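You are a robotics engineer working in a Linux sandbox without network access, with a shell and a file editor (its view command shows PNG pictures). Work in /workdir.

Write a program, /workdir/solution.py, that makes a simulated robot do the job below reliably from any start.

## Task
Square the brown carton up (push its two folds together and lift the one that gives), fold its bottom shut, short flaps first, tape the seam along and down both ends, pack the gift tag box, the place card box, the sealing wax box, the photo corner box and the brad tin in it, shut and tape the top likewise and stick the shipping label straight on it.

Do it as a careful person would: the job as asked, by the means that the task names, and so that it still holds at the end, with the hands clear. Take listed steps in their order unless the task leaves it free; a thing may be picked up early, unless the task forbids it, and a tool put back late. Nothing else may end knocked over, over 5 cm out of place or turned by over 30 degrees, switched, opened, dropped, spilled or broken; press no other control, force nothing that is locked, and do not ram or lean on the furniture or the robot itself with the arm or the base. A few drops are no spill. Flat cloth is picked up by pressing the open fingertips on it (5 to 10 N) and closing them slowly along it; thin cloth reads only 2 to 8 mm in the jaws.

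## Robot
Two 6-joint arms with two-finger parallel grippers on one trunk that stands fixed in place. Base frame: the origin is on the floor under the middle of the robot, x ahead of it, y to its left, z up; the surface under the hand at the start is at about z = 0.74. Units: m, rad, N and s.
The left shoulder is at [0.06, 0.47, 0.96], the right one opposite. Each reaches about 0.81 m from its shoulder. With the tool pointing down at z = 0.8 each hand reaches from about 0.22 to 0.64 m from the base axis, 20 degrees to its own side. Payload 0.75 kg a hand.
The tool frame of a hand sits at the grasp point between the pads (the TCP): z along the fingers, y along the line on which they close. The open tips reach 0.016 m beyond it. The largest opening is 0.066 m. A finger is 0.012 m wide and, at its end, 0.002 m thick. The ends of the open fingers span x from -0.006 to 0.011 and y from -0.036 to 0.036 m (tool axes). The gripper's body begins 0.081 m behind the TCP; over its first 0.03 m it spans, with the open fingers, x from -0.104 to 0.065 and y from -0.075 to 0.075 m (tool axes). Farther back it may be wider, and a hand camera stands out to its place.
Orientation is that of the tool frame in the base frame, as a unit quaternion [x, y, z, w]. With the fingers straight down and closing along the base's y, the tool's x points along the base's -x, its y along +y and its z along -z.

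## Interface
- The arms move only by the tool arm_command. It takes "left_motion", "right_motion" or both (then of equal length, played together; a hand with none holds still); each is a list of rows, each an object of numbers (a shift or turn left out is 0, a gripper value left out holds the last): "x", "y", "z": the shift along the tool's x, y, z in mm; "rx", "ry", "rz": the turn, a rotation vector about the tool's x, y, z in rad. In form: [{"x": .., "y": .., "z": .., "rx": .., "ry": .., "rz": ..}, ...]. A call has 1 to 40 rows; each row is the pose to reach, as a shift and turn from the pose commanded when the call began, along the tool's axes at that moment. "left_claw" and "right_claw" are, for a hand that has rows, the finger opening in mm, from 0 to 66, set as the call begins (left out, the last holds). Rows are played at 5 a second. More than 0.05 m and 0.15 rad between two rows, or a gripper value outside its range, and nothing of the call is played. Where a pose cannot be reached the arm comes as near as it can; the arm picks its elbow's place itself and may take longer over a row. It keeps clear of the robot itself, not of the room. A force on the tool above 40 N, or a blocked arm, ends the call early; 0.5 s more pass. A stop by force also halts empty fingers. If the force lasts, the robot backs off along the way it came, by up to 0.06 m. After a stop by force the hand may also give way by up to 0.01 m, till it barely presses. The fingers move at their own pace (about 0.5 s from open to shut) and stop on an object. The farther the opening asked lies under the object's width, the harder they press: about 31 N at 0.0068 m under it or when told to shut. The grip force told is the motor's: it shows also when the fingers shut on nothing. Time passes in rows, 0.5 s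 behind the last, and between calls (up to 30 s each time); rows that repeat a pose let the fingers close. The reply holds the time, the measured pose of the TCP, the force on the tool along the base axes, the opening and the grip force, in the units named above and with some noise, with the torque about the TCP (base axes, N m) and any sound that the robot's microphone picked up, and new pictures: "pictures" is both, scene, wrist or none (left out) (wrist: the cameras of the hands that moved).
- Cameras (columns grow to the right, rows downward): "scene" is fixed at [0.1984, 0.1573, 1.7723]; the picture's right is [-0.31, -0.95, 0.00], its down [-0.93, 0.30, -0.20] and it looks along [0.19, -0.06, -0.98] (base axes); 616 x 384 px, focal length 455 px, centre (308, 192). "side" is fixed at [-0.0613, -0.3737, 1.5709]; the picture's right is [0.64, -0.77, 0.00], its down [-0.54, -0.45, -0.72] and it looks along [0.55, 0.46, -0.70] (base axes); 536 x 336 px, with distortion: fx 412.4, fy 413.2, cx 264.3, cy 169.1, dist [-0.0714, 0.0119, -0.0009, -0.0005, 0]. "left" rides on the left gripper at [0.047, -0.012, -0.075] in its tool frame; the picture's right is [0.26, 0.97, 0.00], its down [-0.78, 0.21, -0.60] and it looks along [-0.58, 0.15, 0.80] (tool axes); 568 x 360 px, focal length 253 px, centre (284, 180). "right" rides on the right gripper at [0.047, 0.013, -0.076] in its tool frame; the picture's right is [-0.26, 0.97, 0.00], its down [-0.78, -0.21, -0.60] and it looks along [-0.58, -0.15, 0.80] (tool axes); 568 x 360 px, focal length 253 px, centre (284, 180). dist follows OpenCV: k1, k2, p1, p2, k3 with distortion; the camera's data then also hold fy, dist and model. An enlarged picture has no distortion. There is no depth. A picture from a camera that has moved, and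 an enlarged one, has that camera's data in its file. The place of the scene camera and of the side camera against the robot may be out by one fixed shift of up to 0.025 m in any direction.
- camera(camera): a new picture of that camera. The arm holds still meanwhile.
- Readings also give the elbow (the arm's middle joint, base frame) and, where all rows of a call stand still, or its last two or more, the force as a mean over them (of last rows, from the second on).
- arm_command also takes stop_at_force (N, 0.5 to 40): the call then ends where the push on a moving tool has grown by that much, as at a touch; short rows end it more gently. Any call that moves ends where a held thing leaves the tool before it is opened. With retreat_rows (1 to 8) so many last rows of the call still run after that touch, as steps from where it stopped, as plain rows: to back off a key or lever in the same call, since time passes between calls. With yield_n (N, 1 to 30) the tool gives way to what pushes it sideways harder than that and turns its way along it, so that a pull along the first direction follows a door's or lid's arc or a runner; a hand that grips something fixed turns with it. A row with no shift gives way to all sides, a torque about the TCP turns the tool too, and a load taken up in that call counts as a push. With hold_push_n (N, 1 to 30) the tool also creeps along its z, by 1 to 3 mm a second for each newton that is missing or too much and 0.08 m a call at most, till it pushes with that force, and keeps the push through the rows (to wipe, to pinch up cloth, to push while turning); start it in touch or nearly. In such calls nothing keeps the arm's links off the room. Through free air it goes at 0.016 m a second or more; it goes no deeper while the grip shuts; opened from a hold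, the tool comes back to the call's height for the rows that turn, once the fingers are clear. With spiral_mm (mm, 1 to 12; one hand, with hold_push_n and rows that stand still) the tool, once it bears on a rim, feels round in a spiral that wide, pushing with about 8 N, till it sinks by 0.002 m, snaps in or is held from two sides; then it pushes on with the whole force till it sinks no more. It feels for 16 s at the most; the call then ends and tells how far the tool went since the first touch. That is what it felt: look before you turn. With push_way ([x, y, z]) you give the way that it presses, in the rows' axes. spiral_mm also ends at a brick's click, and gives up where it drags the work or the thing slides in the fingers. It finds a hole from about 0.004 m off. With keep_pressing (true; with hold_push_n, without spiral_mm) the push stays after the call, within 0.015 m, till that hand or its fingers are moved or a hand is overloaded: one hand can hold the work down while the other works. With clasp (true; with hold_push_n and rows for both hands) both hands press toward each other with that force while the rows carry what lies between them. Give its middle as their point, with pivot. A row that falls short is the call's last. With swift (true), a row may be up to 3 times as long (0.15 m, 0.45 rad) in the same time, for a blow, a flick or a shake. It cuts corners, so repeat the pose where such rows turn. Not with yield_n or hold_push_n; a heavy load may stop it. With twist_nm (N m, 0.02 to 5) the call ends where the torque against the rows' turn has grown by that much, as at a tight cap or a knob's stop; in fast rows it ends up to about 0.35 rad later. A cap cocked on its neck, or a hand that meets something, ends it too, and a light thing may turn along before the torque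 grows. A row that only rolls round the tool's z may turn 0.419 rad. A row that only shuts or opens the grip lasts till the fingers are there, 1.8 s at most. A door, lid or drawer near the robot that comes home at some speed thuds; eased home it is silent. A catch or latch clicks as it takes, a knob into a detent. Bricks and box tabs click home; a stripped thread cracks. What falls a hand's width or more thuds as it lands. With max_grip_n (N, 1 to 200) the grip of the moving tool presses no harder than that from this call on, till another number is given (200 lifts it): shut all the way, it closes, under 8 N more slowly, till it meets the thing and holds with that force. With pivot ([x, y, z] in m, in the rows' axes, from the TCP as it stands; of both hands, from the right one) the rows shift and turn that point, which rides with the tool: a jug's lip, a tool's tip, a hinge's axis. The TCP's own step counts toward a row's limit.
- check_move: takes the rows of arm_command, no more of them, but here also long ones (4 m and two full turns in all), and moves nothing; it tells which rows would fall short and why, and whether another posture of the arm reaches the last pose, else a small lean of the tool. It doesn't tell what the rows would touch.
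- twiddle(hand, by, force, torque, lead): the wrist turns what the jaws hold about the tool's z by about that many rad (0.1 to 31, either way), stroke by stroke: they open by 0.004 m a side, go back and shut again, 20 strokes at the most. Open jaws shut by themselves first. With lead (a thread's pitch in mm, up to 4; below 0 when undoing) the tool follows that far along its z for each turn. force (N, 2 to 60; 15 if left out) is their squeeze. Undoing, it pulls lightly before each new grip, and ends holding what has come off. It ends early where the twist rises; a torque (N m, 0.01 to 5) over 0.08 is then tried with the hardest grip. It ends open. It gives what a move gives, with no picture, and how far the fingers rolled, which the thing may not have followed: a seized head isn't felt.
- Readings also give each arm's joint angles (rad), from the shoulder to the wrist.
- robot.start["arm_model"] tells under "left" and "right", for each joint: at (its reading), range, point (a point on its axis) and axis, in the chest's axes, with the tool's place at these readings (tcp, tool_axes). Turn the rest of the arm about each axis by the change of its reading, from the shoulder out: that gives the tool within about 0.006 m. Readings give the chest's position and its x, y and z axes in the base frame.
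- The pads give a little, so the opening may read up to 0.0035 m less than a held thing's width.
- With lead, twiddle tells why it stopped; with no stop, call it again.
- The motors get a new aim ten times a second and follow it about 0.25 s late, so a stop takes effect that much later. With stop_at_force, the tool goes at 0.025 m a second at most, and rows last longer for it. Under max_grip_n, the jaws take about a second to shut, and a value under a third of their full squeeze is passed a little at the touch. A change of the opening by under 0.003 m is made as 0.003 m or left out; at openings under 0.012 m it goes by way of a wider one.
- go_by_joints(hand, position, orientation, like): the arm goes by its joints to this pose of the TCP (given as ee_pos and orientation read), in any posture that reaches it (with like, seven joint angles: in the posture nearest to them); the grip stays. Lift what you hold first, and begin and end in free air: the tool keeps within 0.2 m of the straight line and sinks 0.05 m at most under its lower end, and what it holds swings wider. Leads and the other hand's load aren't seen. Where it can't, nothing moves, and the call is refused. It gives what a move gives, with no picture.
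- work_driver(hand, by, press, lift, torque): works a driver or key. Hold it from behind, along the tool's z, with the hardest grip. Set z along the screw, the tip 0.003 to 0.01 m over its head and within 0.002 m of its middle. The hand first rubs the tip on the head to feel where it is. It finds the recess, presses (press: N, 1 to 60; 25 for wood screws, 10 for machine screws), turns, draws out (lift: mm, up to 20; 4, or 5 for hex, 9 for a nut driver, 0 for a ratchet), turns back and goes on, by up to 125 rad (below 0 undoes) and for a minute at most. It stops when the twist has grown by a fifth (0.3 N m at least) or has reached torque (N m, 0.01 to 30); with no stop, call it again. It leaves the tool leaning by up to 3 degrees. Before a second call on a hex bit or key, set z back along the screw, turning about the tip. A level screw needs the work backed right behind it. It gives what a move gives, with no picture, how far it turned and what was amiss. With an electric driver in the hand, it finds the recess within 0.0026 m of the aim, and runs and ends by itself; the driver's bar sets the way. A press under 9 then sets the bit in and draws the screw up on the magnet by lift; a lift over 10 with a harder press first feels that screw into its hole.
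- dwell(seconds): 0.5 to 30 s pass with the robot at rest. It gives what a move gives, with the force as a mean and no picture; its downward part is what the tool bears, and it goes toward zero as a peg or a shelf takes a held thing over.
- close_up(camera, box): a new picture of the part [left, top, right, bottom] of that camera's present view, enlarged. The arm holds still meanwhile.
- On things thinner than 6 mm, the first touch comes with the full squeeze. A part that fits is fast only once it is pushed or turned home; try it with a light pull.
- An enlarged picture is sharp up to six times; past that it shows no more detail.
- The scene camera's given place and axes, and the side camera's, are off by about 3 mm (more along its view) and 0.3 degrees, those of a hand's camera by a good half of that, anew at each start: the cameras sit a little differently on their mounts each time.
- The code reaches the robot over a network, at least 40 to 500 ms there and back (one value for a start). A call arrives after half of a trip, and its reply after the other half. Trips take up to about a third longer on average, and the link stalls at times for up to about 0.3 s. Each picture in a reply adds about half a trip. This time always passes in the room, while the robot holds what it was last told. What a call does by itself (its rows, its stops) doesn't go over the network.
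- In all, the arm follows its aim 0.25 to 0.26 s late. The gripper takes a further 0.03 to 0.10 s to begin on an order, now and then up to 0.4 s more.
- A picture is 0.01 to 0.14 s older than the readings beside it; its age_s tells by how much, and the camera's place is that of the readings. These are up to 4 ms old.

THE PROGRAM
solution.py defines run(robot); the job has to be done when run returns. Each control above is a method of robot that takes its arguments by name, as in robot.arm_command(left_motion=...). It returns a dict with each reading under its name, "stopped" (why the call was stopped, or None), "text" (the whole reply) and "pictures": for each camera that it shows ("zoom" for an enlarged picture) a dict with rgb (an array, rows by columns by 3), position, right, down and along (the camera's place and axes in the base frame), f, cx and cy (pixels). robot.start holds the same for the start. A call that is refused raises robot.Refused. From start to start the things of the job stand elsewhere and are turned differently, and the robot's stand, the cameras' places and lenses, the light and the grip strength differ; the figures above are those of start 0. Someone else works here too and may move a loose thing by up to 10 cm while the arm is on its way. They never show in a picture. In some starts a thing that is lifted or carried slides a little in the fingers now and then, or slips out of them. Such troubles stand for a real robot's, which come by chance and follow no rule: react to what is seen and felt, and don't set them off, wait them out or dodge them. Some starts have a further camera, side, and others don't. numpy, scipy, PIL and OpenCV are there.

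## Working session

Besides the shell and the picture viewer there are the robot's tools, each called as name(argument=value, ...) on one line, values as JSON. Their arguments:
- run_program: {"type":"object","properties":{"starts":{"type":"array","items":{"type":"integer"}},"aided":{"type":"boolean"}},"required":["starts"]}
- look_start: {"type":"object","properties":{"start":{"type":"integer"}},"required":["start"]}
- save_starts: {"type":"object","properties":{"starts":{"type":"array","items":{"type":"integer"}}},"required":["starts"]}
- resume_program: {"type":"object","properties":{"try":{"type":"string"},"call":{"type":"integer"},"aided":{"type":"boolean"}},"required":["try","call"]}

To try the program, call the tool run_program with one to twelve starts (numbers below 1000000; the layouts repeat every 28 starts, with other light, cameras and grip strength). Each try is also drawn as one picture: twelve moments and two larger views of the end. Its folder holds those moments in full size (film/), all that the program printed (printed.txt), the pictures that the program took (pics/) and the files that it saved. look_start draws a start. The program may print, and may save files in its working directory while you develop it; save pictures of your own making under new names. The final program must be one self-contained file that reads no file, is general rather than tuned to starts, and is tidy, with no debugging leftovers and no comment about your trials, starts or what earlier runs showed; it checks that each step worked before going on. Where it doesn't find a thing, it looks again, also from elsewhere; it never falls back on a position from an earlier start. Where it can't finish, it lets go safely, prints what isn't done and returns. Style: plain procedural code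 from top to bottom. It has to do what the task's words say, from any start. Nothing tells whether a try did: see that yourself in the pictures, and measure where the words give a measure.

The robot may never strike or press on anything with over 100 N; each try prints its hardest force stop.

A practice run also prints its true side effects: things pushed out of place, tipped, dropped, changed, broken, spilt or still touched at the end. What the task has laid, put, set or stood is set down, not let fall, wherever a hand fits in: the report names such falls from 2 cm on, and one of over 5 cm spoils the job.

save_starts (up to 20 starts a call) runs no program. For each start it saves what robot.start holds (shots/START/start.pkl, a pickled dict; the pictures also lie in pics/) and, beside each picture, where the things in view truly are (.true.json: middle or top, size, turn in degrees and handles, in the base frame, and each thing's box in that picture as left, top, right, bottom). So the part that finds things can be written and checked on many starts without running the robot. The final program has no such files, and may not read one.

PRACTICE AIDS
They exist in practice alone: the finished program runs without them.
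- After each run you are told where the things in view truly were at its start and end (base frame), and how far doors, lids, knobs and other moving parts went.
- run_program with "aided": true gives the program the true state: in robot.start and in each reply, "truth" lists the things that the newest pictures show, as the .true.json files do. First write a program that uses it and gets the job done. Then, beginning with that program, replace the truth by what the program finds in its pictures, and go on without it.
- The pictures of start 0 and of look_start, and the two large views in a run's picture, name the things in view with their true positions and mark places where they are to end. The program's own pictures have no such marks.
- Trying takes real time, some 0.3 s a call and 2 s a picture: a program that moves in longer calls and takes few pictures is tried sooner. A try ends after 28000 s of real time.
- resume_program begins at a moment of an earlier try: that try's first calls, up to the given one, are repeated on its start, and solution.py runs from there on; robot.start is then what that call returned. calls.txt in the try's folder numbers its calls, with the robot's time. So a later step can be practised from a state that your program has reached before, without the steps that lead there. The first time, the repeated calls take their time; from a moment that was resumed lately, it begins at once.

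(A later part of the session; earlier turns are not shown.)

```bash
cd /workdir && cat src/p4*.py src/p9*.py
```

```text
# ------------------------------------------------------------------ seeing

SPOT = {}       # for each thing, where it was last seen: x, y and turn in degrees
PALETTE = dict(grey=(0.04, -0.08), card=(0.26, -0.4), wood=(0.53, -0.63), orange=(0.45, -1.0), mat=(-0.35, -0.27),
               green=(-0.17, -0.36), pink=(0.21, -0.03), red=(0.85, -0.2), blue=(-0.22, 0.24))
# For each thing to pack: length, width, height and the colours of its box.
ITEMS = {'place card box': (0.095, 0.055, 0.03, 'pink red'), 'gift tag box': (0.09, 0.052, 0.028, 'green mat'),
         'sealing wax box': (0.1, 0.04, 0.024, 'red'), 'photo corner box': (0.06, 0.045, 0.026, 'blue'),
         'brad tin': (0.046, 0.046, 0.022, 'card wood orange')}
TRAY_FLOOR, LABEL_HEIGHT, GUN_MIDDLE = 0.745, 0.815, 0.769
LENGTH, BREADTH, HEIGHT, FLAP = 0.227, 0.153, 0.096, (0.076, 0.072)
# For each way the carton rests: the turn of its axes (length, breadth, toward the open end) and its middle's height.
STANCES = {'lying': (rot(X, -np.pi / 2), TABLE + BREADTH / 2 + 0.001), 'inverted': (np.eye(3), 0.864), 'upright': (np.eye(3), 0.791)}


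def share(picture, names):
    """For each pixel, how far it has one of the named colours, from 0 to 1."""
    if 'shares' not in picture:
        red, blue, light = colours(picture)
        far = np.array([(red - r) ** 2 + (blue - b) ** 2 for r, b in PALETTE.values()])
        weight = np.exp((far.min(0) - far) / 0.015)
        lit = np.clip((light - 3.2) / 0.4, 0, 1)
        shares = picture['shares'] = dict(zip(PALETTE, weight / weight.sum(0) * lit))
        bright = np.clip((light - 4.75) / 0.3, 0, 1)
        shares['white'] = shares['grey'] * bright
        shares['dark'] = 1 - lit + (shares['grey'] + shares['pink']) * (1 - bright)
        shares['pink'] = shares['pink'] * bright
    return sum(picture['shares'][name] for name in names.split())


def clue(picture, names):
    """For each pixel: 1 where it has one of these colours, -1 where it hasn't, 0 where the robot may hide it."""
    return 2 * share(picture, names) - 1 + (0 if 'dark' in names else share(picture, 'dark'))


def paint(picture, parts):
    """An image of which part shows where. A part is (number, points of a convex body); later ones cover earlier ones."""
    image = np.zeros(picture['rgb'].shape[:2], np.uint8)
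    for number, points in parts:
        cv2.fillConvexPoly(image, cv2.convexHull(np.round(16 * project(picture, points)).astype(np.int32)), number, shift=4)
    return image


def agreement(picture, parts, clues):
    """How well the parts agree with the clues, one for each number: in sum, and as a mean from -1 to 1."""
    image = paint(picture, parts)
    u, v, w, h = cv2.boundingRect(image)
    image = image[v:v + h, u:u + w]
    total = sum(float(field[v:v + h, u:u + w][image == k + 1].sum()) for k, field in enumerate(clues))
    return total, total / max(np.count_nonzero(image), 1)


def climb(score, x, steps, rounds=5):
    """Search from x for the highest score, in ever finer steps."""
    x = np.array(x, float)
    best = score(x)
    for moves in (np.diag(steps)[np.flatnonzero(steps)] / 2 ** k for k in range(rounds)):
        for _ in range(15):
            start = x
            for move in list(moves) + [None]:
                for trial in [2 * x - start] if move is None else [x + move, x - move]:
                    value = score(trial)
                    if value > best:
                        best, x = value, trial
                        break
            if x is start:
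                break
    return x


def on_plane(picture, pixels, z):
    """The points at this height that show at these pixels."""
    C = picture['pose']
    d = ((np.asarray(pixels) - picture['centre']) / picture['f']) @ C[:3, :2].T + C[:3, 2]
    return C[:3, 3] + d * (z - C[2, 3]) / np.minimum(d[..., 2:], -0.01)


def scan(picture, model, clues, guess, reach, turns):
    """The place within reach of the guess, and the turn, at which a model agrees best with the clues."""
    found = []
    small = [cv2.resize(field.astype(np.float32), None, fx=0.5, fy=0.5, interpolation=cv2.INTER_AREA) for field in clues]
    z = np.mean(model(guess)[-1][1][:, 2])
    middle = on_plane(picture, np.array(picture['rgb'].shape[1::-1]) / 2, z)
    for turn in turns:
        image = paint(picture, model(np.r_[middle[:2], guess[2] + turn, guess[3:]]))[::2, ::2]
        u, v, w, h = cv2.boundingRect(image)
        anchor = np.clip((project(picture, middle) / 2 - [u, v]).astype(int), 0, [w - 1, h - 1])
        score = sum(cv2.filter2D(field, -1, (image[v:v + h, u:u + w] == k + 1).astype(np.float32), anchor=tuple(anchor.tolist()),
                                 borderType=cv2.BORDER_CONSTANT) for k, field in enumerate(small))
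        spots = on_plane(picture, 2 * np.stack(np.indices(score.shape)[::-1], -1), z)[..., :2]
        score[np.linalg.norm(spots - guess[:2], axis=2) > reach] = -1e9
        found.append((score.max(), np.r_[spots.reshape(-1, 2)[score.argmax()], guess[2] + turn, guess[3:]]))
    return max(found, key=lambda option: option[0])[1]


def disc(x, y, radius, heights):
    return np.array([[x + radius * np.cos(a), y + radius * np.sin(a), z] for a in np.arange(16) * np.pi / 8 for z in heights])


def shape_of(name):
    """A thing's parts in its own frame, and the colours that they show in."""
    if name == 'tape gun':
        return [(1, corners((-0.19, -0.062), (-0.037, -0.017), (0.757, 0.781))), (2, disc(0, 0, 0.053, (0.748, 0.797))),
                (1, disc(0, 0, 0.037, (0.798,)))], ['blue', 'orange wood card']
    if name == 'label':
        return [(1, corners((-0.025, 0.08), (-0.052, 0.052), (LABEL_HEIGHT,))),
                (2, corners((-0.057, 0.057), (-0.038, 0.038), (LABEL_HEIGHT,)))], ['dark', 'white']
    if name == 'stuck label':
        top = STANCES['upright'][1] + HEIGHT / 2 + 0.002
        return [(1, corners((-0.07, 0.07), (-0.051, 0.051), (top,))),
                (2, corners((-0.057, 0.057), (-0.038, 0.038), (top,)))], ['card wood orange', 'white']
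    if name == 'tray':
        return [(1, corners((-0.145, 0.145), (-0.1, 0.1), (TABLE, 0.751)))], ['card white pink red blue green']
    length, breadth, height, paints = ITEMS[name]
    a, b, top = length / 2, breadth / 2, TRAY_FLOOR + height
    if length == breadth:
        return [(1, disc(0, 0, a + 0.003, (top,))), (2, disc(0, 0, a - 0.0055, (top,)))], [paints, 'white']
    return [(1, corners((-a, a), (-b, b), (TRAY_FLOOR, top))),
            (2, corners((0.0065 - a, a - 0.0065), (0.0065 - b, b - 0.0065), (top,)))], [paints, 'white']


def find(name, picture, guess, reach=0.0, swing=0):
    """Where a thing is in a picture, within reach and swing of the guess, and how well it matches there."""
    parts, paints = shape_of(name)
    hiding = carton_parts(STATE['stance'], SPOT['carton']) if name in ITEMS and picture['camera'] == 'scene' and 'carton' in SPOT else []
    clues = [clue(picture, names) * (paint(picture, hiding) == 0) for names in paints]

    def model(spot):
        return [(number, apply(placed(spot), points)) for number, points in parts]

    if reach:
        guess = scan(picture, model, clues, np.array(guess, float), reach, np.arange(-swing, swing + 1, 8))
    spot = climb(lambda x: agreement(picture, model(x), clues)[0], guess, [0.004, 0.004, 4 * (name != 'brad tin')])
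    return spot, agreement(picture, model(spot), clues)[1]


def around(spot, reach, top=0.8):
    return corners(spot[0] + np.array([-reach, reach]), spot[1] + np.array([-reach, reach]), (TABLE, top))


def part_of(spot, x, y, a, b, top, turn=0):
    """A box to keep clear of, given in the frame of a thing."""
    return (*apply(placed(spot), [x, y, 0])[:2], spot[2] + turn), a, b, top


def remember(name, spot):
    SPOT[name] = np.array(spot, float)
    if name == 'tape gun':
        BLOCKS[name] = [part_of(spot, 0, 0, 0.052, 0.022, 0.802, turn) for turn in (0, 45, 90, 135)] + [
            part_of(spot, -0.126, -0.027, 0.066, 0.012, 0.784), part_of(spot, 0.075, -0.043, 0.045, 0.03, 0.798)]
    elif name == 'label':
        BLOCKS['feeder'] = [part_of(spot, 0.026, 0, 0.062, 0.062, LABEL_HEIGHT)]
    elif name == 'tray':
        BLOCKS[name] = [part_of(spot, 0, 0, 0.145, 0.1, 0.752)]
    else:
        length, breadth, height, _ = ITEMS[name]
        BLOCKS[name] = [part_of(spot, 0, 0, length / 2, breadth / 2, TRAY_FLOOR + height)]


def look_down(spot):
    """A picture of the table round a spot, from the camera of the hand on that side."""
    hand = 'left' if spot[1] > 0 else 'right'
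    turn = bearing(np.r_[spot[:2], 0] - SHOULDER[hand])
    if len(ARM[hand]['held']):
        return CAMERA['scene']['whole']
    approach(hand, choose(hand, [[tip(np.r_[spot[:2], 0.97] - back * heading(turn), tool(turn, tilt))]
                                 for back, tilt in ((0.02, -10), (0.06, 0), (0.12, 15))], 0.066), 0.066)
    return take(hand)


def look_for(name, guess=None, reach=0.13, swing=40):
    """Find a thing with the scene camera, first widely, then close up; if need be with the hands away, and then with a hand's camera."""
    guess = SPOT[name] if guess is None else guess
    body = np.vstack([points for _, points in shape_of(name)[0]])
    for wider in (0, 0.1):
        spot = find(name, look_at(around(guess, reach + wider + np.abs(body[:, :2]).max() / 2), 0), guess, reach + wider, swing)[0]
        spot, match = find(name, look_at(apply(placed(spot), body), 0.04), spot, 0.03, 8)
        if match > 0.3:
            return remember(name, spot)
        park(*[hand for hand in SIDE if not len(ARM[hand]['held'])])
    for step in (0, 0), (0, 0.08), (0, -0.08), (0.08, 0), (-0.08, 0):
        spot = find(name, look_down(np.add(guess[:2], step)), guess, reach + 0.05, swing)[0]
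        spot, match = find(name, look_down(spot), spot, 0.03, 16)
        if match > 0.3:
            return remember(name, spot)
    raise Failed(f'the {name} is not to be seen')


def apart(a, b):
    """How far two spots are from each other, a degree counting as 2 mm."""
    return np.linalg.norm(np.subtract(a[:2], b[:2])) + 0.002 * abs(a[2] - b[2])


def still_in_view(name, hand):
    """From over a thing, see whether it has stayed where it was: with the hand's camera or, in doubt, the scene camera."""
    before = SPOT[name]
    for look in (lambda: take(hand), lambda: look_at(around(before, 0.1), 0)):
        spot, match = find(name, look(), before)
        along, across, _ = np.abs(apply(inverse(placed(before)), np.r_[spot[:2], 0]))
        if match > 0.15 and along < 0.012 and across < 0.005 and abs(spot[2] - before[2]) < 8:
            return True
    return False


def find_leaflet():
    """Keep clear of the leaflet that stands on the far side of the mat: all that is white there."""
    mat = STATE['mat']
    picture = CAMERA['scene']['whole']
    spots = corners(mat[0] + np.arange(0.05, 0.3, 0.005), mat[1] + np.arange(-0.24, 0.24, 0.005), (TABLE,))
    white = spots[sample(picture, ndimage.minimum_filter(share(picture, 'white'), 3), spots) > 0.5]
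    if len(white) < 50:
        return
    near, turn = max((np.percentile((white[:, :2] - mat) @ heading(t)[:2], 0.5), t) for t in range(-30, 31, 3))
    BLOCKS['leaflet'] = [part_of((*mat, turn), near + 0.1 + 0.3 * rise, 0, 0.1, 0.22, TABLE + rise + 0.09) for rise in (0, 0.09, 0.18)]


def carton_parts(stance, x):
    """The carton's panels. x holds its spot, the angle between its walls and how far each flap of the open end is shut."""
    if stance == 'flat':
        return [(1, apply(placed(x), corners((-0.185, 0.185), (-0.123, 0.123), (TABLE, TABLE + 0.009))))]
    axes, middle = STANCES[stance]
    side = BREADTH * heading(min(x[3], 91) if stance == 'lying' else x[3])
    ring = np.array([-LENGTH * X - side, LENGTH * X - side, LENGTH * X + side, -LENGTH * X + side]) / 2
    T = placed(x, middle - (stance == 'lying') * (BREADTH - side[1]) / 2) @ pose([0, 0, 0], axes)
    panels = []
    for k in range(4):
        edge = ring[[k, (k + 1) % 4]]
        inward = np.cross(Z, unit(edge[1] - edge[0]))
        hinge = edge + 0.004 * unit(edge[1] - edge[0]) * [[1], [-1]]
        panels.append(np.vstack([edge + HEIGHT / 2 * Z, edge - HEIGHT / 2 * Z]))
        for end, angle in ((1, x[4 + k] * DEG), (-1, np.pi / 2 * STATE['taped'])):
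            out = FLAP[k % 2] * (end * Z * np.cos(angle) + inward * np.sin(angle))
            panels.append(np.vstack([hinge, hinge + out]) + end * HEIGHT / 2 * Z)
    return [(1, apply(T, panel)) for panel in panels]


def card_clue(picture):
    """Where a picture shows the carton. Before the mat, all that is brown is taken for it."""
    mat = paint(picture, [(1, corners(*[m + np.array([0.01 - s / 2, s / 2 - 0.01]) for m, s in zip(STATE['mat'], MAT_SIZE)], (TABLE,)))])
    others = paint(picture, [(1, apply(placed(spot), corners((-a - 0.004, a + 0.004), (-b - 0.004, b + 0.004), (TABLE, top))))
                             for name in ('tray', 'tape gun') for spot, a, b, top in BLOCKS.get(name, [])])
    first = CAMERA['scene']['whole']
    behind = sample(first, share(first, 'card'), on_plane(picture, np.stack(np.indices(mat.shape)[::-1], -1), TABLE))
    brown = np.where(mat, share(picture, 'card wood orange'), share(picture, 'card') * (1 - behind) - 0.4 * share(picture, 'wood'))
    return brown * (others == 0) - share(picture, 'mat green blue') - 0.5 * share(picture, 'white')


def fit_carton(pictures, stance, guess, reach, swing):
    """The carton's spot, wall angle and flap angles in these pictures, and how well it matches there: as a mean and in sum."""
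    clues = [[card_clue(picture)] for picture in pictures]
    area = sum(np.count_nonzero(paint(picture, carton_parts(stance, guess))) for picture in pictures)
    spread = np.array([10] + [20] * 4)

    def score(x):
        if abs(x[2] - guess[2]) > swing + 15:
            return -np.inf
        parts = carton_parts(stance, x)
        seen = sum(agreement(picture, parts, fields)[0] for picture, fields in zip(pictures, clues))
        return seen / area - 0.002 * np.sum(((x - guess)[3:] / spread) ** 2)

    x = guess
    if reach:
        x = scan(pictures[0], lambda y: carton_parts(stance, y), clues[0], guess, reach, np.arange(-swing, swing + 1, 6))
    x = climb(score, x, [0.008, 0.008, 4] + [0] * 5, 2)
    x = climb(score, x, [0.004, 0.004, 2] + [8 * (stance != 'flat')] * 5, 4)
    total, match = agreement(pictures[0], carton_parts(stance, x), clues[0])
    return x, match, total


def at(spot, along, across, z):
    """A point given along the carton (to the left), across it (away from the robot) and by its height."""
    return np.r_[spot[:2], z] + along * heading(spot[2]) + across * heading(spot[2] - 90)


def expect_carton(stance, spot, flaps=None, wall=90):
    """Note how the carton rests. Its flaps count from the right-hand wall's end on: long, short, long, short."""
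    SPOT['carton'] = np.r_[spot[:3], wall, SPOT['carton'][4:] if flaps is None else flaps]
    STATE['stance'] = stance
    body = apply(inverse(placed(spot)), np.vstack([points for _, points in carton_parts(stance, SPOT['carton'])]))
    low, high = body.min(0), body.max(0)
    BLOCKS['carton'] = [part_of(spot, *(low + high)[:2] / 2, *(high - low)[:2] / 2, high[2])]


def see_carton(reach=0.12, swing=18, walls=()):
    """Find the carton near where it is expected. Gives its spot, its walls' angle and its flaps' angles."""
    stance, guess = STATE['stance'], SPOT['carton']
    for wider in (0, 0.1):
        picture = look_at(around(guess, 0.14 + reach / 2 + wider, BLOCKS['carton'][0][3]), 0)
        seen, match, _ = max((fit_carton([picture], stance, np.r_[guess[:3], wall, guess[4:]], reach + wider, swing + 300 * wider)
                              for wall in walls or guess[3:4]), key=lambda fit: fit[2])
        if np.linalg.norm((seen - guess)[:2]) > 0.04:
            picture = look_at(around(seen, 0.18, BLOCKS['carton'][0][3]), 0)
            seen, match, _ = fit_carton([picture], stance, np.r_[seen[:4], guess[4:]], 0, 0)
        if match > 0.35:
            expect_carton(stance, seen, wall=seen[3])
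            return seen
        park(*[hand for hand in SIDE if not len(ARM[hand]['held'])])
    raise Failed('the carton is not to be seen')


def look_round():
    """Find all the things of the job."""
    x, y = STATE['mat']
    STATE['taped'] = False
    look_for('tape gun', (x, y - 0.28, 0), 0.2)
    look_for('label', (x - 0.05, y - 0.45, 0), 0.2, 56)
    picture = look_at(around((x - 0.03, y + 0.35), 0.2), 0)
    for name in ITEMS:
        remember(name, find(name, picture, (x - 0.03, y + 0.35, 0), 0.22, 40)[0])
    remember('tray', find('tray', picture, np.r_[np.median([SPOT[name][:2] for name in ITEMS], 0), 0], 0.08, 16)[0])
    find_leaflet()
    BLOCKS.pop('unknown', None)
    expect_carton('flat', (x - 0.04, y, 90), np.zeros(4))
    see_carton(0.2, 42)


# ------------------------------------------------------------------ the job

STEPS = [(calibrate, 'calibrating'), (look_round, 'finding the things'), (square_up, 'squaring the carton up'),
         (stand_on_top, 'standing it on its top'), (fold_shut, 'folding its bottom shut'), (lay_strip, 'taping its bottom from one end'),
         (turn_round, 'turning it round'), (lay_strip, 'taping its bottom from the other end'), (stand_upright, 'standing it upright'),
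         (pack, 'packing it'), (fold_shut, 'folding its top shut'), (lay_strip, 'taping its top from one end'),
         (turn_round, 'turning it round'), (lay_strip, 'taping its top from the other end'), (stick_label, 'sticking the label on')]


def let_go():
    """After a mishap: stop pressing, put down what the hands hold, and take them away."""
    for hand in SIDE:
        push(hand, np.zeros(3))
        halted(hand)
    for hand in 'right', 'left':
        if len(ARM[hand]['held']):
            rise(hand, by=0.06)
            put_gun_back() if hand == 'right' else put_thing_back()
        elif gap(aim(hand), forward(hand, HOME))[0] > 0.05:
            jaws(**{hand: min(width(hand) + 0.02, 0.066)})
            rise(hand, by=np.clip(1 - aim(hand)[2, 3], 0.02, 0.14))
        park(hand)


def attempt(step):
    """Do a step. Gives the reason if it fails."""
    try:
        step()
    except Exception as why:
        return str(why) or type(why).__name__


def run(robot):
    begin(robot)
    for number, (step, _) in enumerate(STEPS):
        for _ in range(6):
            trouble = attempt(step)
            if not trouble:
                break
            for _ in range(3):
                if not attempt(let_go):
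                    break
        else:
            print(f'Stopped, as {trouble}. Not done: ' + ', '.join(name for _, name in STEPS[number:]) + '.')
            break
    for doubt in STATE['doubts']:
        print(f'Perhaps not done: {doubt}.')
```

```bash
cd /workdir && cat runs/117_start9/log.txt | head -30; cat tmp/v.py; python3 tmp/v.py 117_start9 7,9,11,12,13,14 3 520
```

```text
1379 resumed /workdir/runs/116_start9/marks/01378.5_stick_label.pkl 1378.9
1379 label scene 0 [ 458 -489] -19.8 m0.83
1379 label scene 1 [ 459 -490] -20.0 m0.69
1387 label scene 2 [ 457 -489] -20.0 m0.64
1387 label scene 3 [ 458 -489] -20.2 m0.70
1397 go 4 (array([28., 13., 53.]), -106.0, [0.076, 0.114, 0.0], array([ 0.466, -0.499,  0.989])) hand 45.1 w0.0
1397 carton 6 upright [415  10] 138.2 [92 90 90 81 90] m0.97 d [0 0] 
1403 over 7 (array([30., 14., 49.]), -135.0, [0.076, 0.114, 0.0], array([ 0.389, -0.003,  0.904])) hand 22.1 w0.0
1409 d0 9 (array([30., 12., 47.]), -137.0, [0.076, 0.114, 0.0], array([ 0.394, -0.002,  0.91 ])) hand 23.6 w0.0
1411 d 11 (array([31.,  9., 46.]), -136.0, [0.076, 0.114, 0.0], array([ 0.393, -0.002,  0.874])) hand 23.6 w0.0
1413 d 12 (array([30.,  1., 50.]), -135.0, [0.076, 0.114, 0.0], array([0.397, 0.   , 0.857])) hand 23.2 w0.0
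1415 d 13 (array([ 31., -14.,  46.]), -138.0, [0.076, 0.114, 0.0], array([ 0.397, -0.001,  0.848])) hand 23.3 w0.0
1415 want -41.77242461106829 65 0
exec(open('/workdir/dev/off.py').read())
P=restore(sys.argv[1]); ids=[int(a) for a in sys.argv[2].split(',')]
save(tile([P[i]['rgb'] for i in ids],int(sys.argv[3]) if len(sys.argv)>3 else 2,int(sys.argv[4]) if len(sys.argv)>4 else 700))Traceback (most recent call last):
  File "/workdir/tmp/v.py", line 3, in <module>
    save(tile([P[i]['rgb'] for i in ids],int(sys.argv[3]) if len(sys.argv)>3 else 2,int(sys.argv[4]) if len(sys.argv)>4 else 700))
               ~^^^
IndexError: list index out of range
```

View /workdir/tmp/a.png

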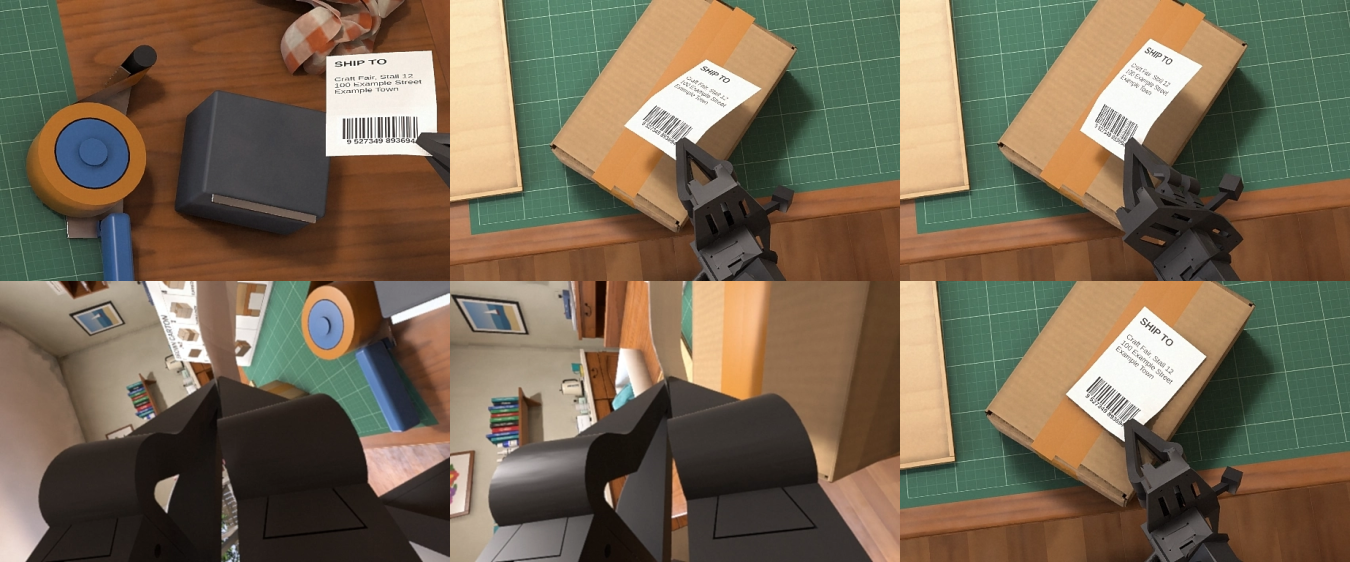

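```bash
cd /workdir && python3 tmp/v.py 117_start9 7,9,11,12,13,4 3 600; cat dev/off.py | head -60
```

```text
import sys, pickle, glob, time
from PIL import Image
for _f in sorted(glob.glob('/workdir/src/p*.py')): exec(compile(open(_f).read(), _f, 'exec'))
np.set_printoptions(precision=4, suppress=True, linewidth=200)
for h in SIDE: ARM[h] = dict(offset=np.zeros(6), q=HOME.copy(), way=np.zeros(6), bias=np.zeros(6), lag=LAG.copy(), seen=[], load=NO_FORCE, push=NO_FORCE, held=np.zeros((0, 3)), opening=0.066)
DBG = False
def conv(name, shot, q=None):
    p = dict(camera=name, rgb=shot['rgb'], f=shot['f'], centre=np.array([shot['cx'], shot['cy']]) - 0.5, told=pose(shot['position'], frame(shot['along'], np.asarray(shot['right']))), joints=q)
    CAMERA.setdefault(name, dict(error=np.eye(4), balance=None)); p['pose'] = camera_pose(p); return p
def save(im, f='/workdir/tmp/a.png'): Image.fromarray(np.ascontiguousarray(im)).save(f)
def tile(ims, cols, w=380):
    ims = [cv2.resize(i, (w, int(w * 0.625)), interpolation=cv2.INTER_AREA) for i in ims]; ims += [ims[0] * 0] * (-len(ims) % cols)
    return np.vstack([np.hstack(ims[k:k + cols]) for k in range(0, len(ims), cols)])
def calib(run, views=None, verbose=True):
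    CAMERA.clear()
    for h in SIDE: ARM[h]['offset'] = np.zeros(6); MOUNT[h] = np.eye(4)
    d = pickle.load(open(run + '/data.pkl', 'rb')); t = time.time()
    P = {k: conv('scene', d[k]) for k in ('scene', 'mat', 'gun', 'tray')}; CAMERA['scene']['whole'] = P['scene']
    V = [conv(h, s, q) for i, (h, q, s) in enumerate(d['views']) if views is None or i % 6 in views]
    balance_on_mat([P['mat']])
    for h in SIDE: balance_on_mat([v for v in V if v['camera'] == h])
    mat = find_mat(P['scene'])
    for v in V + [P['mat']]: v['marks'] = grid_marks(v)
    R = {h: calibrate_arm(h, [v for v in V if v['camera'] == h], mat) for h in SIDE}
    grid = join_arms({h: R[h][0] for h in SIDE}); s = calibrate_scene(P['mat'], V, mat, grid)
    for p in P.values(): p['pose'] = camera_pose(p)
    if verbose:
        print(run[5:], 'L', np.round(ARM['left']['offset'] / DEG, 1), 'R', np.round(ARM['right']['offset'] / DEG, 1), 'grid', np.round(grid % 0.05 * 1000, 1), 'apart', np.round(wrap(R['left'][0] - R['right'][0], .05) * 1000), 'scene', np.round((P['mat']['pose'] - P['mat']['told'])[:3, 3] * 1000), round(s, 2), 'good', [int(R[h][1]) for h in SIDE], 't%.0f' % (time.time() - t))
    return d, P, V, grid
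def rect(p, z, x0, x1, y0, y1, res=0.0005, grid=0.02):
    xs = np.arange(x1, x0, -res); ys = np.arange(y1, y0, -res)
    u = project(p, corners(xs, ys, (z,))).reshape(len(xs), len(ys), 2).astype(np.float32)
    im = cv2.remap(p['rgb'], u[..., 0], u[..., 1], cv2.INTER_CUBIC)
    for x in np.arange(np.ceil(x0 / grid) * grid, x1, grid) if grid else []:
        r = int(round((x1 - x) / res)); im[r:r + 1, ::5] = (255, 255, 0); cv2.putText(im, f'{x:.2f}', (0, r), 0, 0.35, (255, 255, 0))
    for y in np.arange(np.ceil(y0 / grid) * grid, y1, grid) if grid else []:
        c = int(round((y1 - y) / res)); im[::5, c:c + 1] = (255, 255, 0); cv2.putText(im, f'{y:.2f}', (c, 10), 0, 0.3, (255, 255, 0))
    return im
def restore(run, stage=None):
    f = (sorted(glob.glob(f'/workdir/runs/{run}/marks/*{stage or ""}.pkl')) or [open(f'/workdir/runs/{run}/log.txt').readline().split()[2]])[-1]
    for k, v in pickle.load(open(f, 'rb'))[0].items(): globals()[k].update(v)
    P = pickle.load(open(f'/workdir/runs/{run}/pics.pkl', 'rb'))
    for p in P: p['rgb'] = cv2.imdecode(p['jpg'], 1)
    return P
def outline(p, parts, im=None, c=(255, 0, 255)):
    im = p['rgb'].copy() if im is None else im; L = paint(p, parts); im[cv2.dilate(L, np.ones((2, 2), np.uint8)) != cv2.erode(L, np.ones((2, 2), np.uint8))] = c; return im
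```

View /workdir/tmp/a.png

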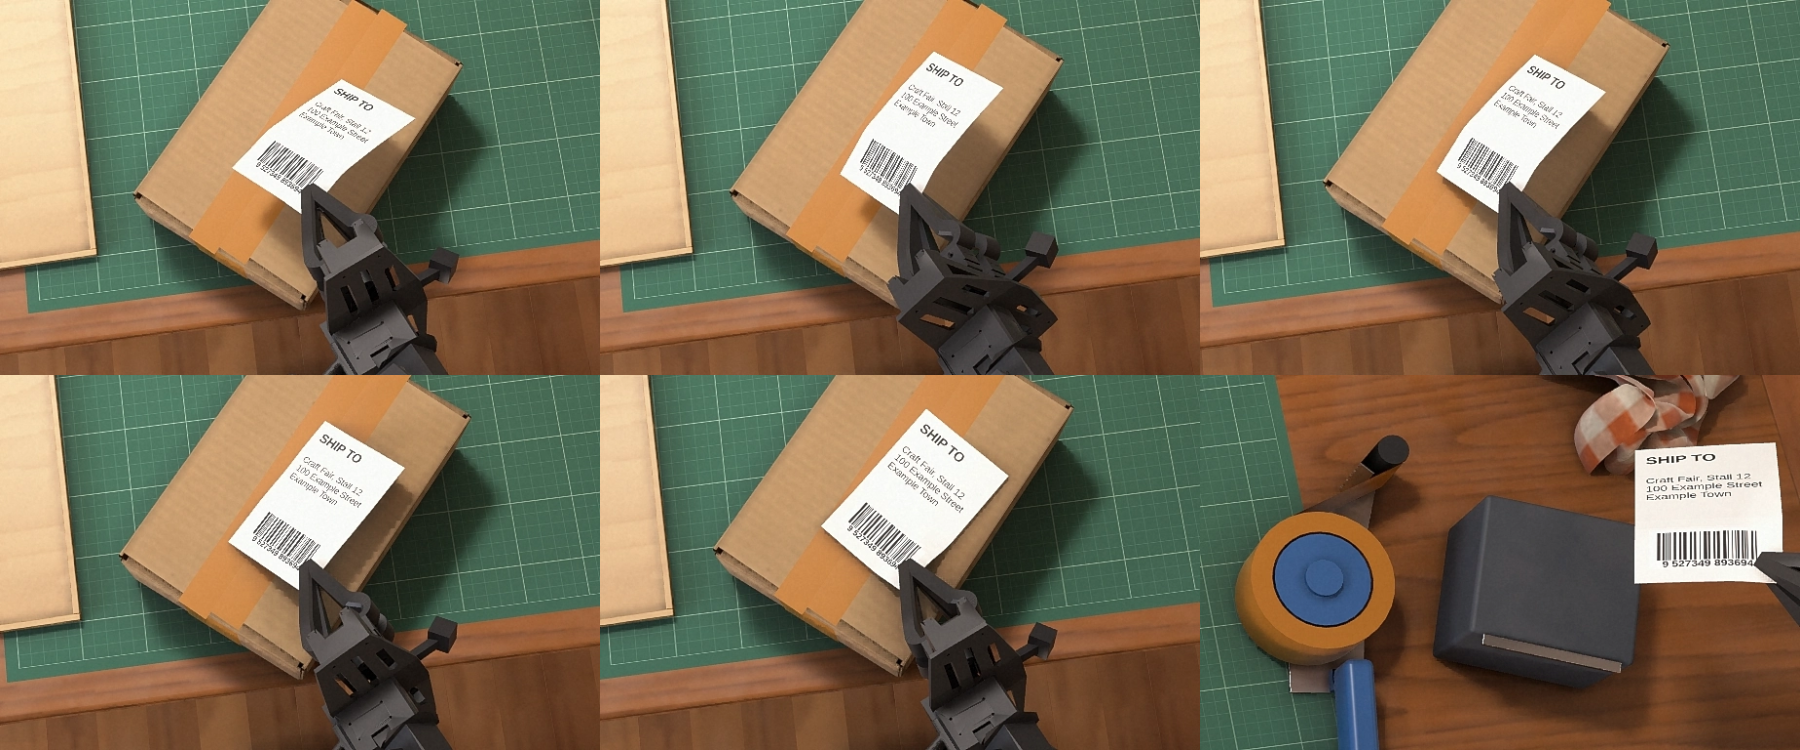

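```bash
cd /workdir && cat dev/dbg.py; cat mk; cat tmp/extra.py 2>/dev/null | head -30
```

```text
# ================================================================== development overlay
import pickle, os, glob, time, traceback, json
from PIL import Image
np.set_printoptions(precision=3, suppress=True, linewidth=220, legacy='1.25')
DEV = dict(calls=0, truth={}, pics=[], shows=[], t0=time.time(), stage='')
_call, _take, _fit_carton, _find, _play, _hop = call, take, fit_carton, find, play, hop
def clock(): return STATE['readings'].get('clock', 0)
def log(*a):
    with open('log.txt', 'a') as f: print('%4.0f' % clock(), *a, file=f)
    if str(a[0]) in ('FAILED', 'DONE'): print(*a)
def call(control, **k):
    DEV['calls'] += 1
    try: r = _call(control, **k)
    except STATE['robot'].Refused as e:
        DEV['calls'] -= 1; log('REFUSED', control, k.get('hand'), str(e)[:150], np.round(joints(k.get('hand', 'right')), 2), np.round(k.get('like', []), 2)); raise
    for t in r.get('truth') or []: DEV['truth'][t['name']] = dict(t, when=DEV['calls'])
    if r.get('stopped'): log('STOP', control, r['stopped'][:75], *[f"{h[0]} {np.round(apply(actual(h), FINGERTIP) * 1000).astype(int)} F{np.round(r[h + '_wrist_force']).astype(int)}" for h in SIDE])
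    elif 'short by' in r.get('text', ''): log('SHORT', [s for s in r['text'].split('\n') if 'short by' in s][0][:110])
    for s in r.get('text', '').split('\n'):
        if s.startswith('heard'): log(s[:70])
    return r
def take(name, box=None):
    p = _take(name, box); p['n'] = len(DEV['pics']); DEV['last'] = p
    DEV['pics'].append(dict({k: v for k, v in p.items() if k != 'rgb'}, jpg=cv2.imencode('.webp', p['rgb'], [cv2.IMWRITE_WEBP_QUALITY, 98])[1], stage=DEV['stage'], clock=clock(), tools={h: actual(h) for h in SIDE}, spots=dict(SPOT)))
    return p
def show(p, parts, text):
    im = p['rgb'].copy()
    if parts:
        L = paint(p, parts); im[cv2.dilate(L, np.ones((2, 2), np.uint8)) != cv2.erode(L, np.ones((2, 2), np.uint8))] = (255, 0, 255)
    cv2.putText(im, f"{p.get('n')} t{clock():.0f} {text}", (4, 22), 0, 0.7, (255, 255, 0), 2)
    DEV['shows'].append(1); Image.fromarray(im).save('show_%03d.jpg' % len(DEV['shows']), quality=88)
def fresh(name):
    t = DEV['truth'].get(name); return t if t and t['when'] >= DEV['calls'] - 1 else None
def flaps():
    return {n.split()[2][0] + n.split()[3][0]: round(t['now']) for n, t in DEV['truth'].items() if n.endswith(('flap', 'left wall')) and fresh(n) and abs(t.get('now', 0)) > 3}
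def fit_carton(pictures, stance, guess, reach, swing):
    x, m, tot = _fit_carton(pictures, stance, guess, reach, swing); t = fresh('brown carton')
    log('carton', pictures[0]['n'], stance, np.round(x[:2] * 1000).astype(int), np.round(x[2], 1), np.round(x[3:]).astype(int), 'm%.2f' % m, 'd', np.round((x - guess)[:2] * 1000).astype(int), flaps() or '')
    show(pictures[0], carton_parts(stance, x), stance); return x, m, tot
def find(name, picture, guess, reach=0.0, swing=0):
    s, m = _find(name, picture, guess, reach, swing)
    if reach < 0.1 or m < 0.45 or DEV['stage'] != 'look_round' or name in ITEMS:
        if DEV['stage'] != 'look_round' or m < 0.45 or name in ('tape gun', 'label', 'tray'):
            log(name, picture['camera'], picture['n'], np.round(s[:2] * 1000).astype(int), np.round(s[2], 1), 'm%.2f' % m)
            show(picture, [(k, apply(placed(s), q)) for k, q in shape_of(name)[0]], name)
    return s, m
def play(paths, hold=0, **o):
    _play(paths, hold, **o)
    with open('moves.txt', 'a') as f:
        for h in paths: print('%6.1f' % clock(), DEV['calls'], h[0], np.round(apply(aim(h), FINGERTIP) * 1000).astype(int), 'err', np.round((apply(actual(h), FINGERTIP) - apply(aim(h), FINGERTIP)) * 1000, 1), 'push', np.round(ARM[h]['push'][1], 0), 'F', np.round(STATE['readings'][h + '_wrist_force']), 'w%.1f' % (width(h) * 1000), file=f)
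def true_gun():
    t = DEV['truth'].get('blue tape gun')
    if not t or t['when'] < DEV['calls'] - 3: return None
    T = inverse(actual('right')); c, h = [apply(T, p) for p in (t['centre'], t['handles'][0])]
    f = lambda x: np.r_[apply(gripped(x), [0.1405, 0.0505, 0]) - c, apply(gripped(x), [0.235, 0.033, 0]) - h]
    from scipy.optimize import least_squares
    return least_squares(f, np.zeros(4)).x
_see_grip, _taped = see_grip, taped
def grip_log(tag):
    x = true_gun(); T = actual('right'); c = SPOT['carton']; F = inverse(pose(on_top(c, 0, 0, 0), rot(Z, c[2] * DEG)))
    log(tag, 'F%.0f' % STATE['readings']['right_grip_force'], 'seat', np.round(GUN['seat'], 1), 'w%.1f' % (width('right') * 1000), 'roller', np.round(apply(F, (T @ gripped(GUN['seat']))[:3, 3]) * 1000).astype(int), *([] if x is None else ['true', np.round(x, 1), np.round(apply(F, (T @ gripped(x))[:3, 3]) * 1000).astype(int)]))
    return x
def see_grip():
    r = _see_grip(); x = grip_log('grip %d' % (len(DEV['pics']) - 2)); p = DEV['last']; show(p, gun_parts(p, actual('right') @ gripped(GUN['seat'])), 'gun')
    if x is not None: DEV['pics'][-2].update(truth=x, width=width('right'))
    return r
def watch():
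    if DEV['truth']: show(look_at(apply(actual('right') @ gripped(GUN['seat']), GUN_BODY), 0.02), None, 'watch')
    grip_log('watch')
def taped(p, places):
    v = _taped(p, places); log('taped', p['camera'], p['n'], v.mean(1))
    show(p, [(1, np.array([on_top(SPOT['carton'], a, c, u) for a, u in (places[0], places[-1]) for c in (-0.024, 0.024)]))], 'tape %s' % v.mean(1)); return v
def peek(points, text='', margin=0.03): show(look_at(np.atleast_2d(points), margin), None, text)
KEEP = ['STATE', 'ARM', 'BLOCKS', 'CAMERA', 'MOUNT', 'SPOT', 'PLACE'] + [n for n in ('GUN', 'PACKED') if n in globals()]
def mark(name):
    robot = STATE.pop('robot'); os.makedirs('marks', exist_ok=True)
    for c in CAMERA.values():
        if 'whole' in c: c['whole'].pop('shares', None)
    STATE['readings'].pop('pictures', None)
    pickle.dump(({k: globals()[k] for k in KEEP}, DEV['calls']), open(f'marks/{clock():07.1f}_{name}.pkl', 'wb')); STATE['robot'] = robot
    log('MARK', name, 'call', DEV['calls'], 'real %.0f' % (time.time() - DEV['t0']))
def attempt(step):
    try: step()
    except Exception as why:
        log('FAILED', DEV['stage'], step.__name__, type(why).__name__, str(why)[:80], [f'{f.name}:{f.lineno}' for f in traceback.extract_tb(why.__traceback__)][1:]); return str(why)
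def run(robot):
    begin(robot); first = 0; names = [s.__name__ for s, _ in STEPS]; names = [n + (str(names[:i].count(n) + 1) if n in names[:i] else '') for i, n in enumerate(names)]
    if robot.start.get('clock', 1) > 0:
        fs = [f for f in glob.glob('/workdir/runs/1*/marks/*.pkl') if abs(float(os.path.basename(f)[:7]) - robot.start['clock']) < 0.6 and f.split('/')[3] >= '113']
        f = min(fs, key=lambda f: sum(np.abs(np.subtract(pickle.load(open(f, 'rb'))[0]['STATE']['readings'][k], robot.start[k])).sum() for k in ('left_joint angles', 'right_joint angles', 'clock')))
        saved, DEV['calls'] = pickle.load(open(f, 'rb')); RESUME = (0, os.path.basename(f)[8:-4])
        for k, v in saved.items(): globals()[k].update(v)
        STATE['robot'] = robot; STATE.setdefault('doubts', []); STATE['readings'].update(robot.start); first = names.index(RESUME[1]) if RESUME[1] in names else int(saved['STATE'].get('next', 4)); log('resumed', f, robot.start.get('clock'))
    try:
        if 'experiment' in globals(): return experiment()
        for (step, _), name in zip(STEPS[first:], names[first:]):
            DEV['stage'] = name
            if name == UNTIL or UNTIL.isdigit() and names.index(name) >= first + int(UNTIL): break
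            if name != 'calibrate': mark(name)
            for _ in range(4):
                if not attempt(step): break
                for _ in range(3):
                    if not attempt(let_go): break
            else: return
            if step.__name__ == 'calibrate': log('offsets', *[np.round(ARM[h]['offset'] / DEG, 1) for h in SIDE], 'mat', STATE['mat'])
        else: DEV['stage'] = 'end'; STATE['next'] = len(STEPS)
        mark(DEV['stage'])
        log('DONE', STATE['doubts'])
    finally:
        pickle.dump(DEV['pics'], open('pics.pkl', 'wb'))
#!/bin/bash
# ./mk final | ./mk [until: stage name or number of steps]   (dev build; resume finds its mark by the clock)
cd /workdir
if [ "$1" = final ]; then cat src/p*.py > solution.py
else cat src/p*.py dev/dbg.py > solution.py; [ -f tmp/extra.py ] && cat tmp/extra.py >> solution.py; echo "UNTIL = '$1'" >> solution.py; fi
python3 -m py_compile solution.py && python3 -m pyflakes solution.py 2>/dev/null | grep -v "imported but unused\|redefinition" | head; true
```

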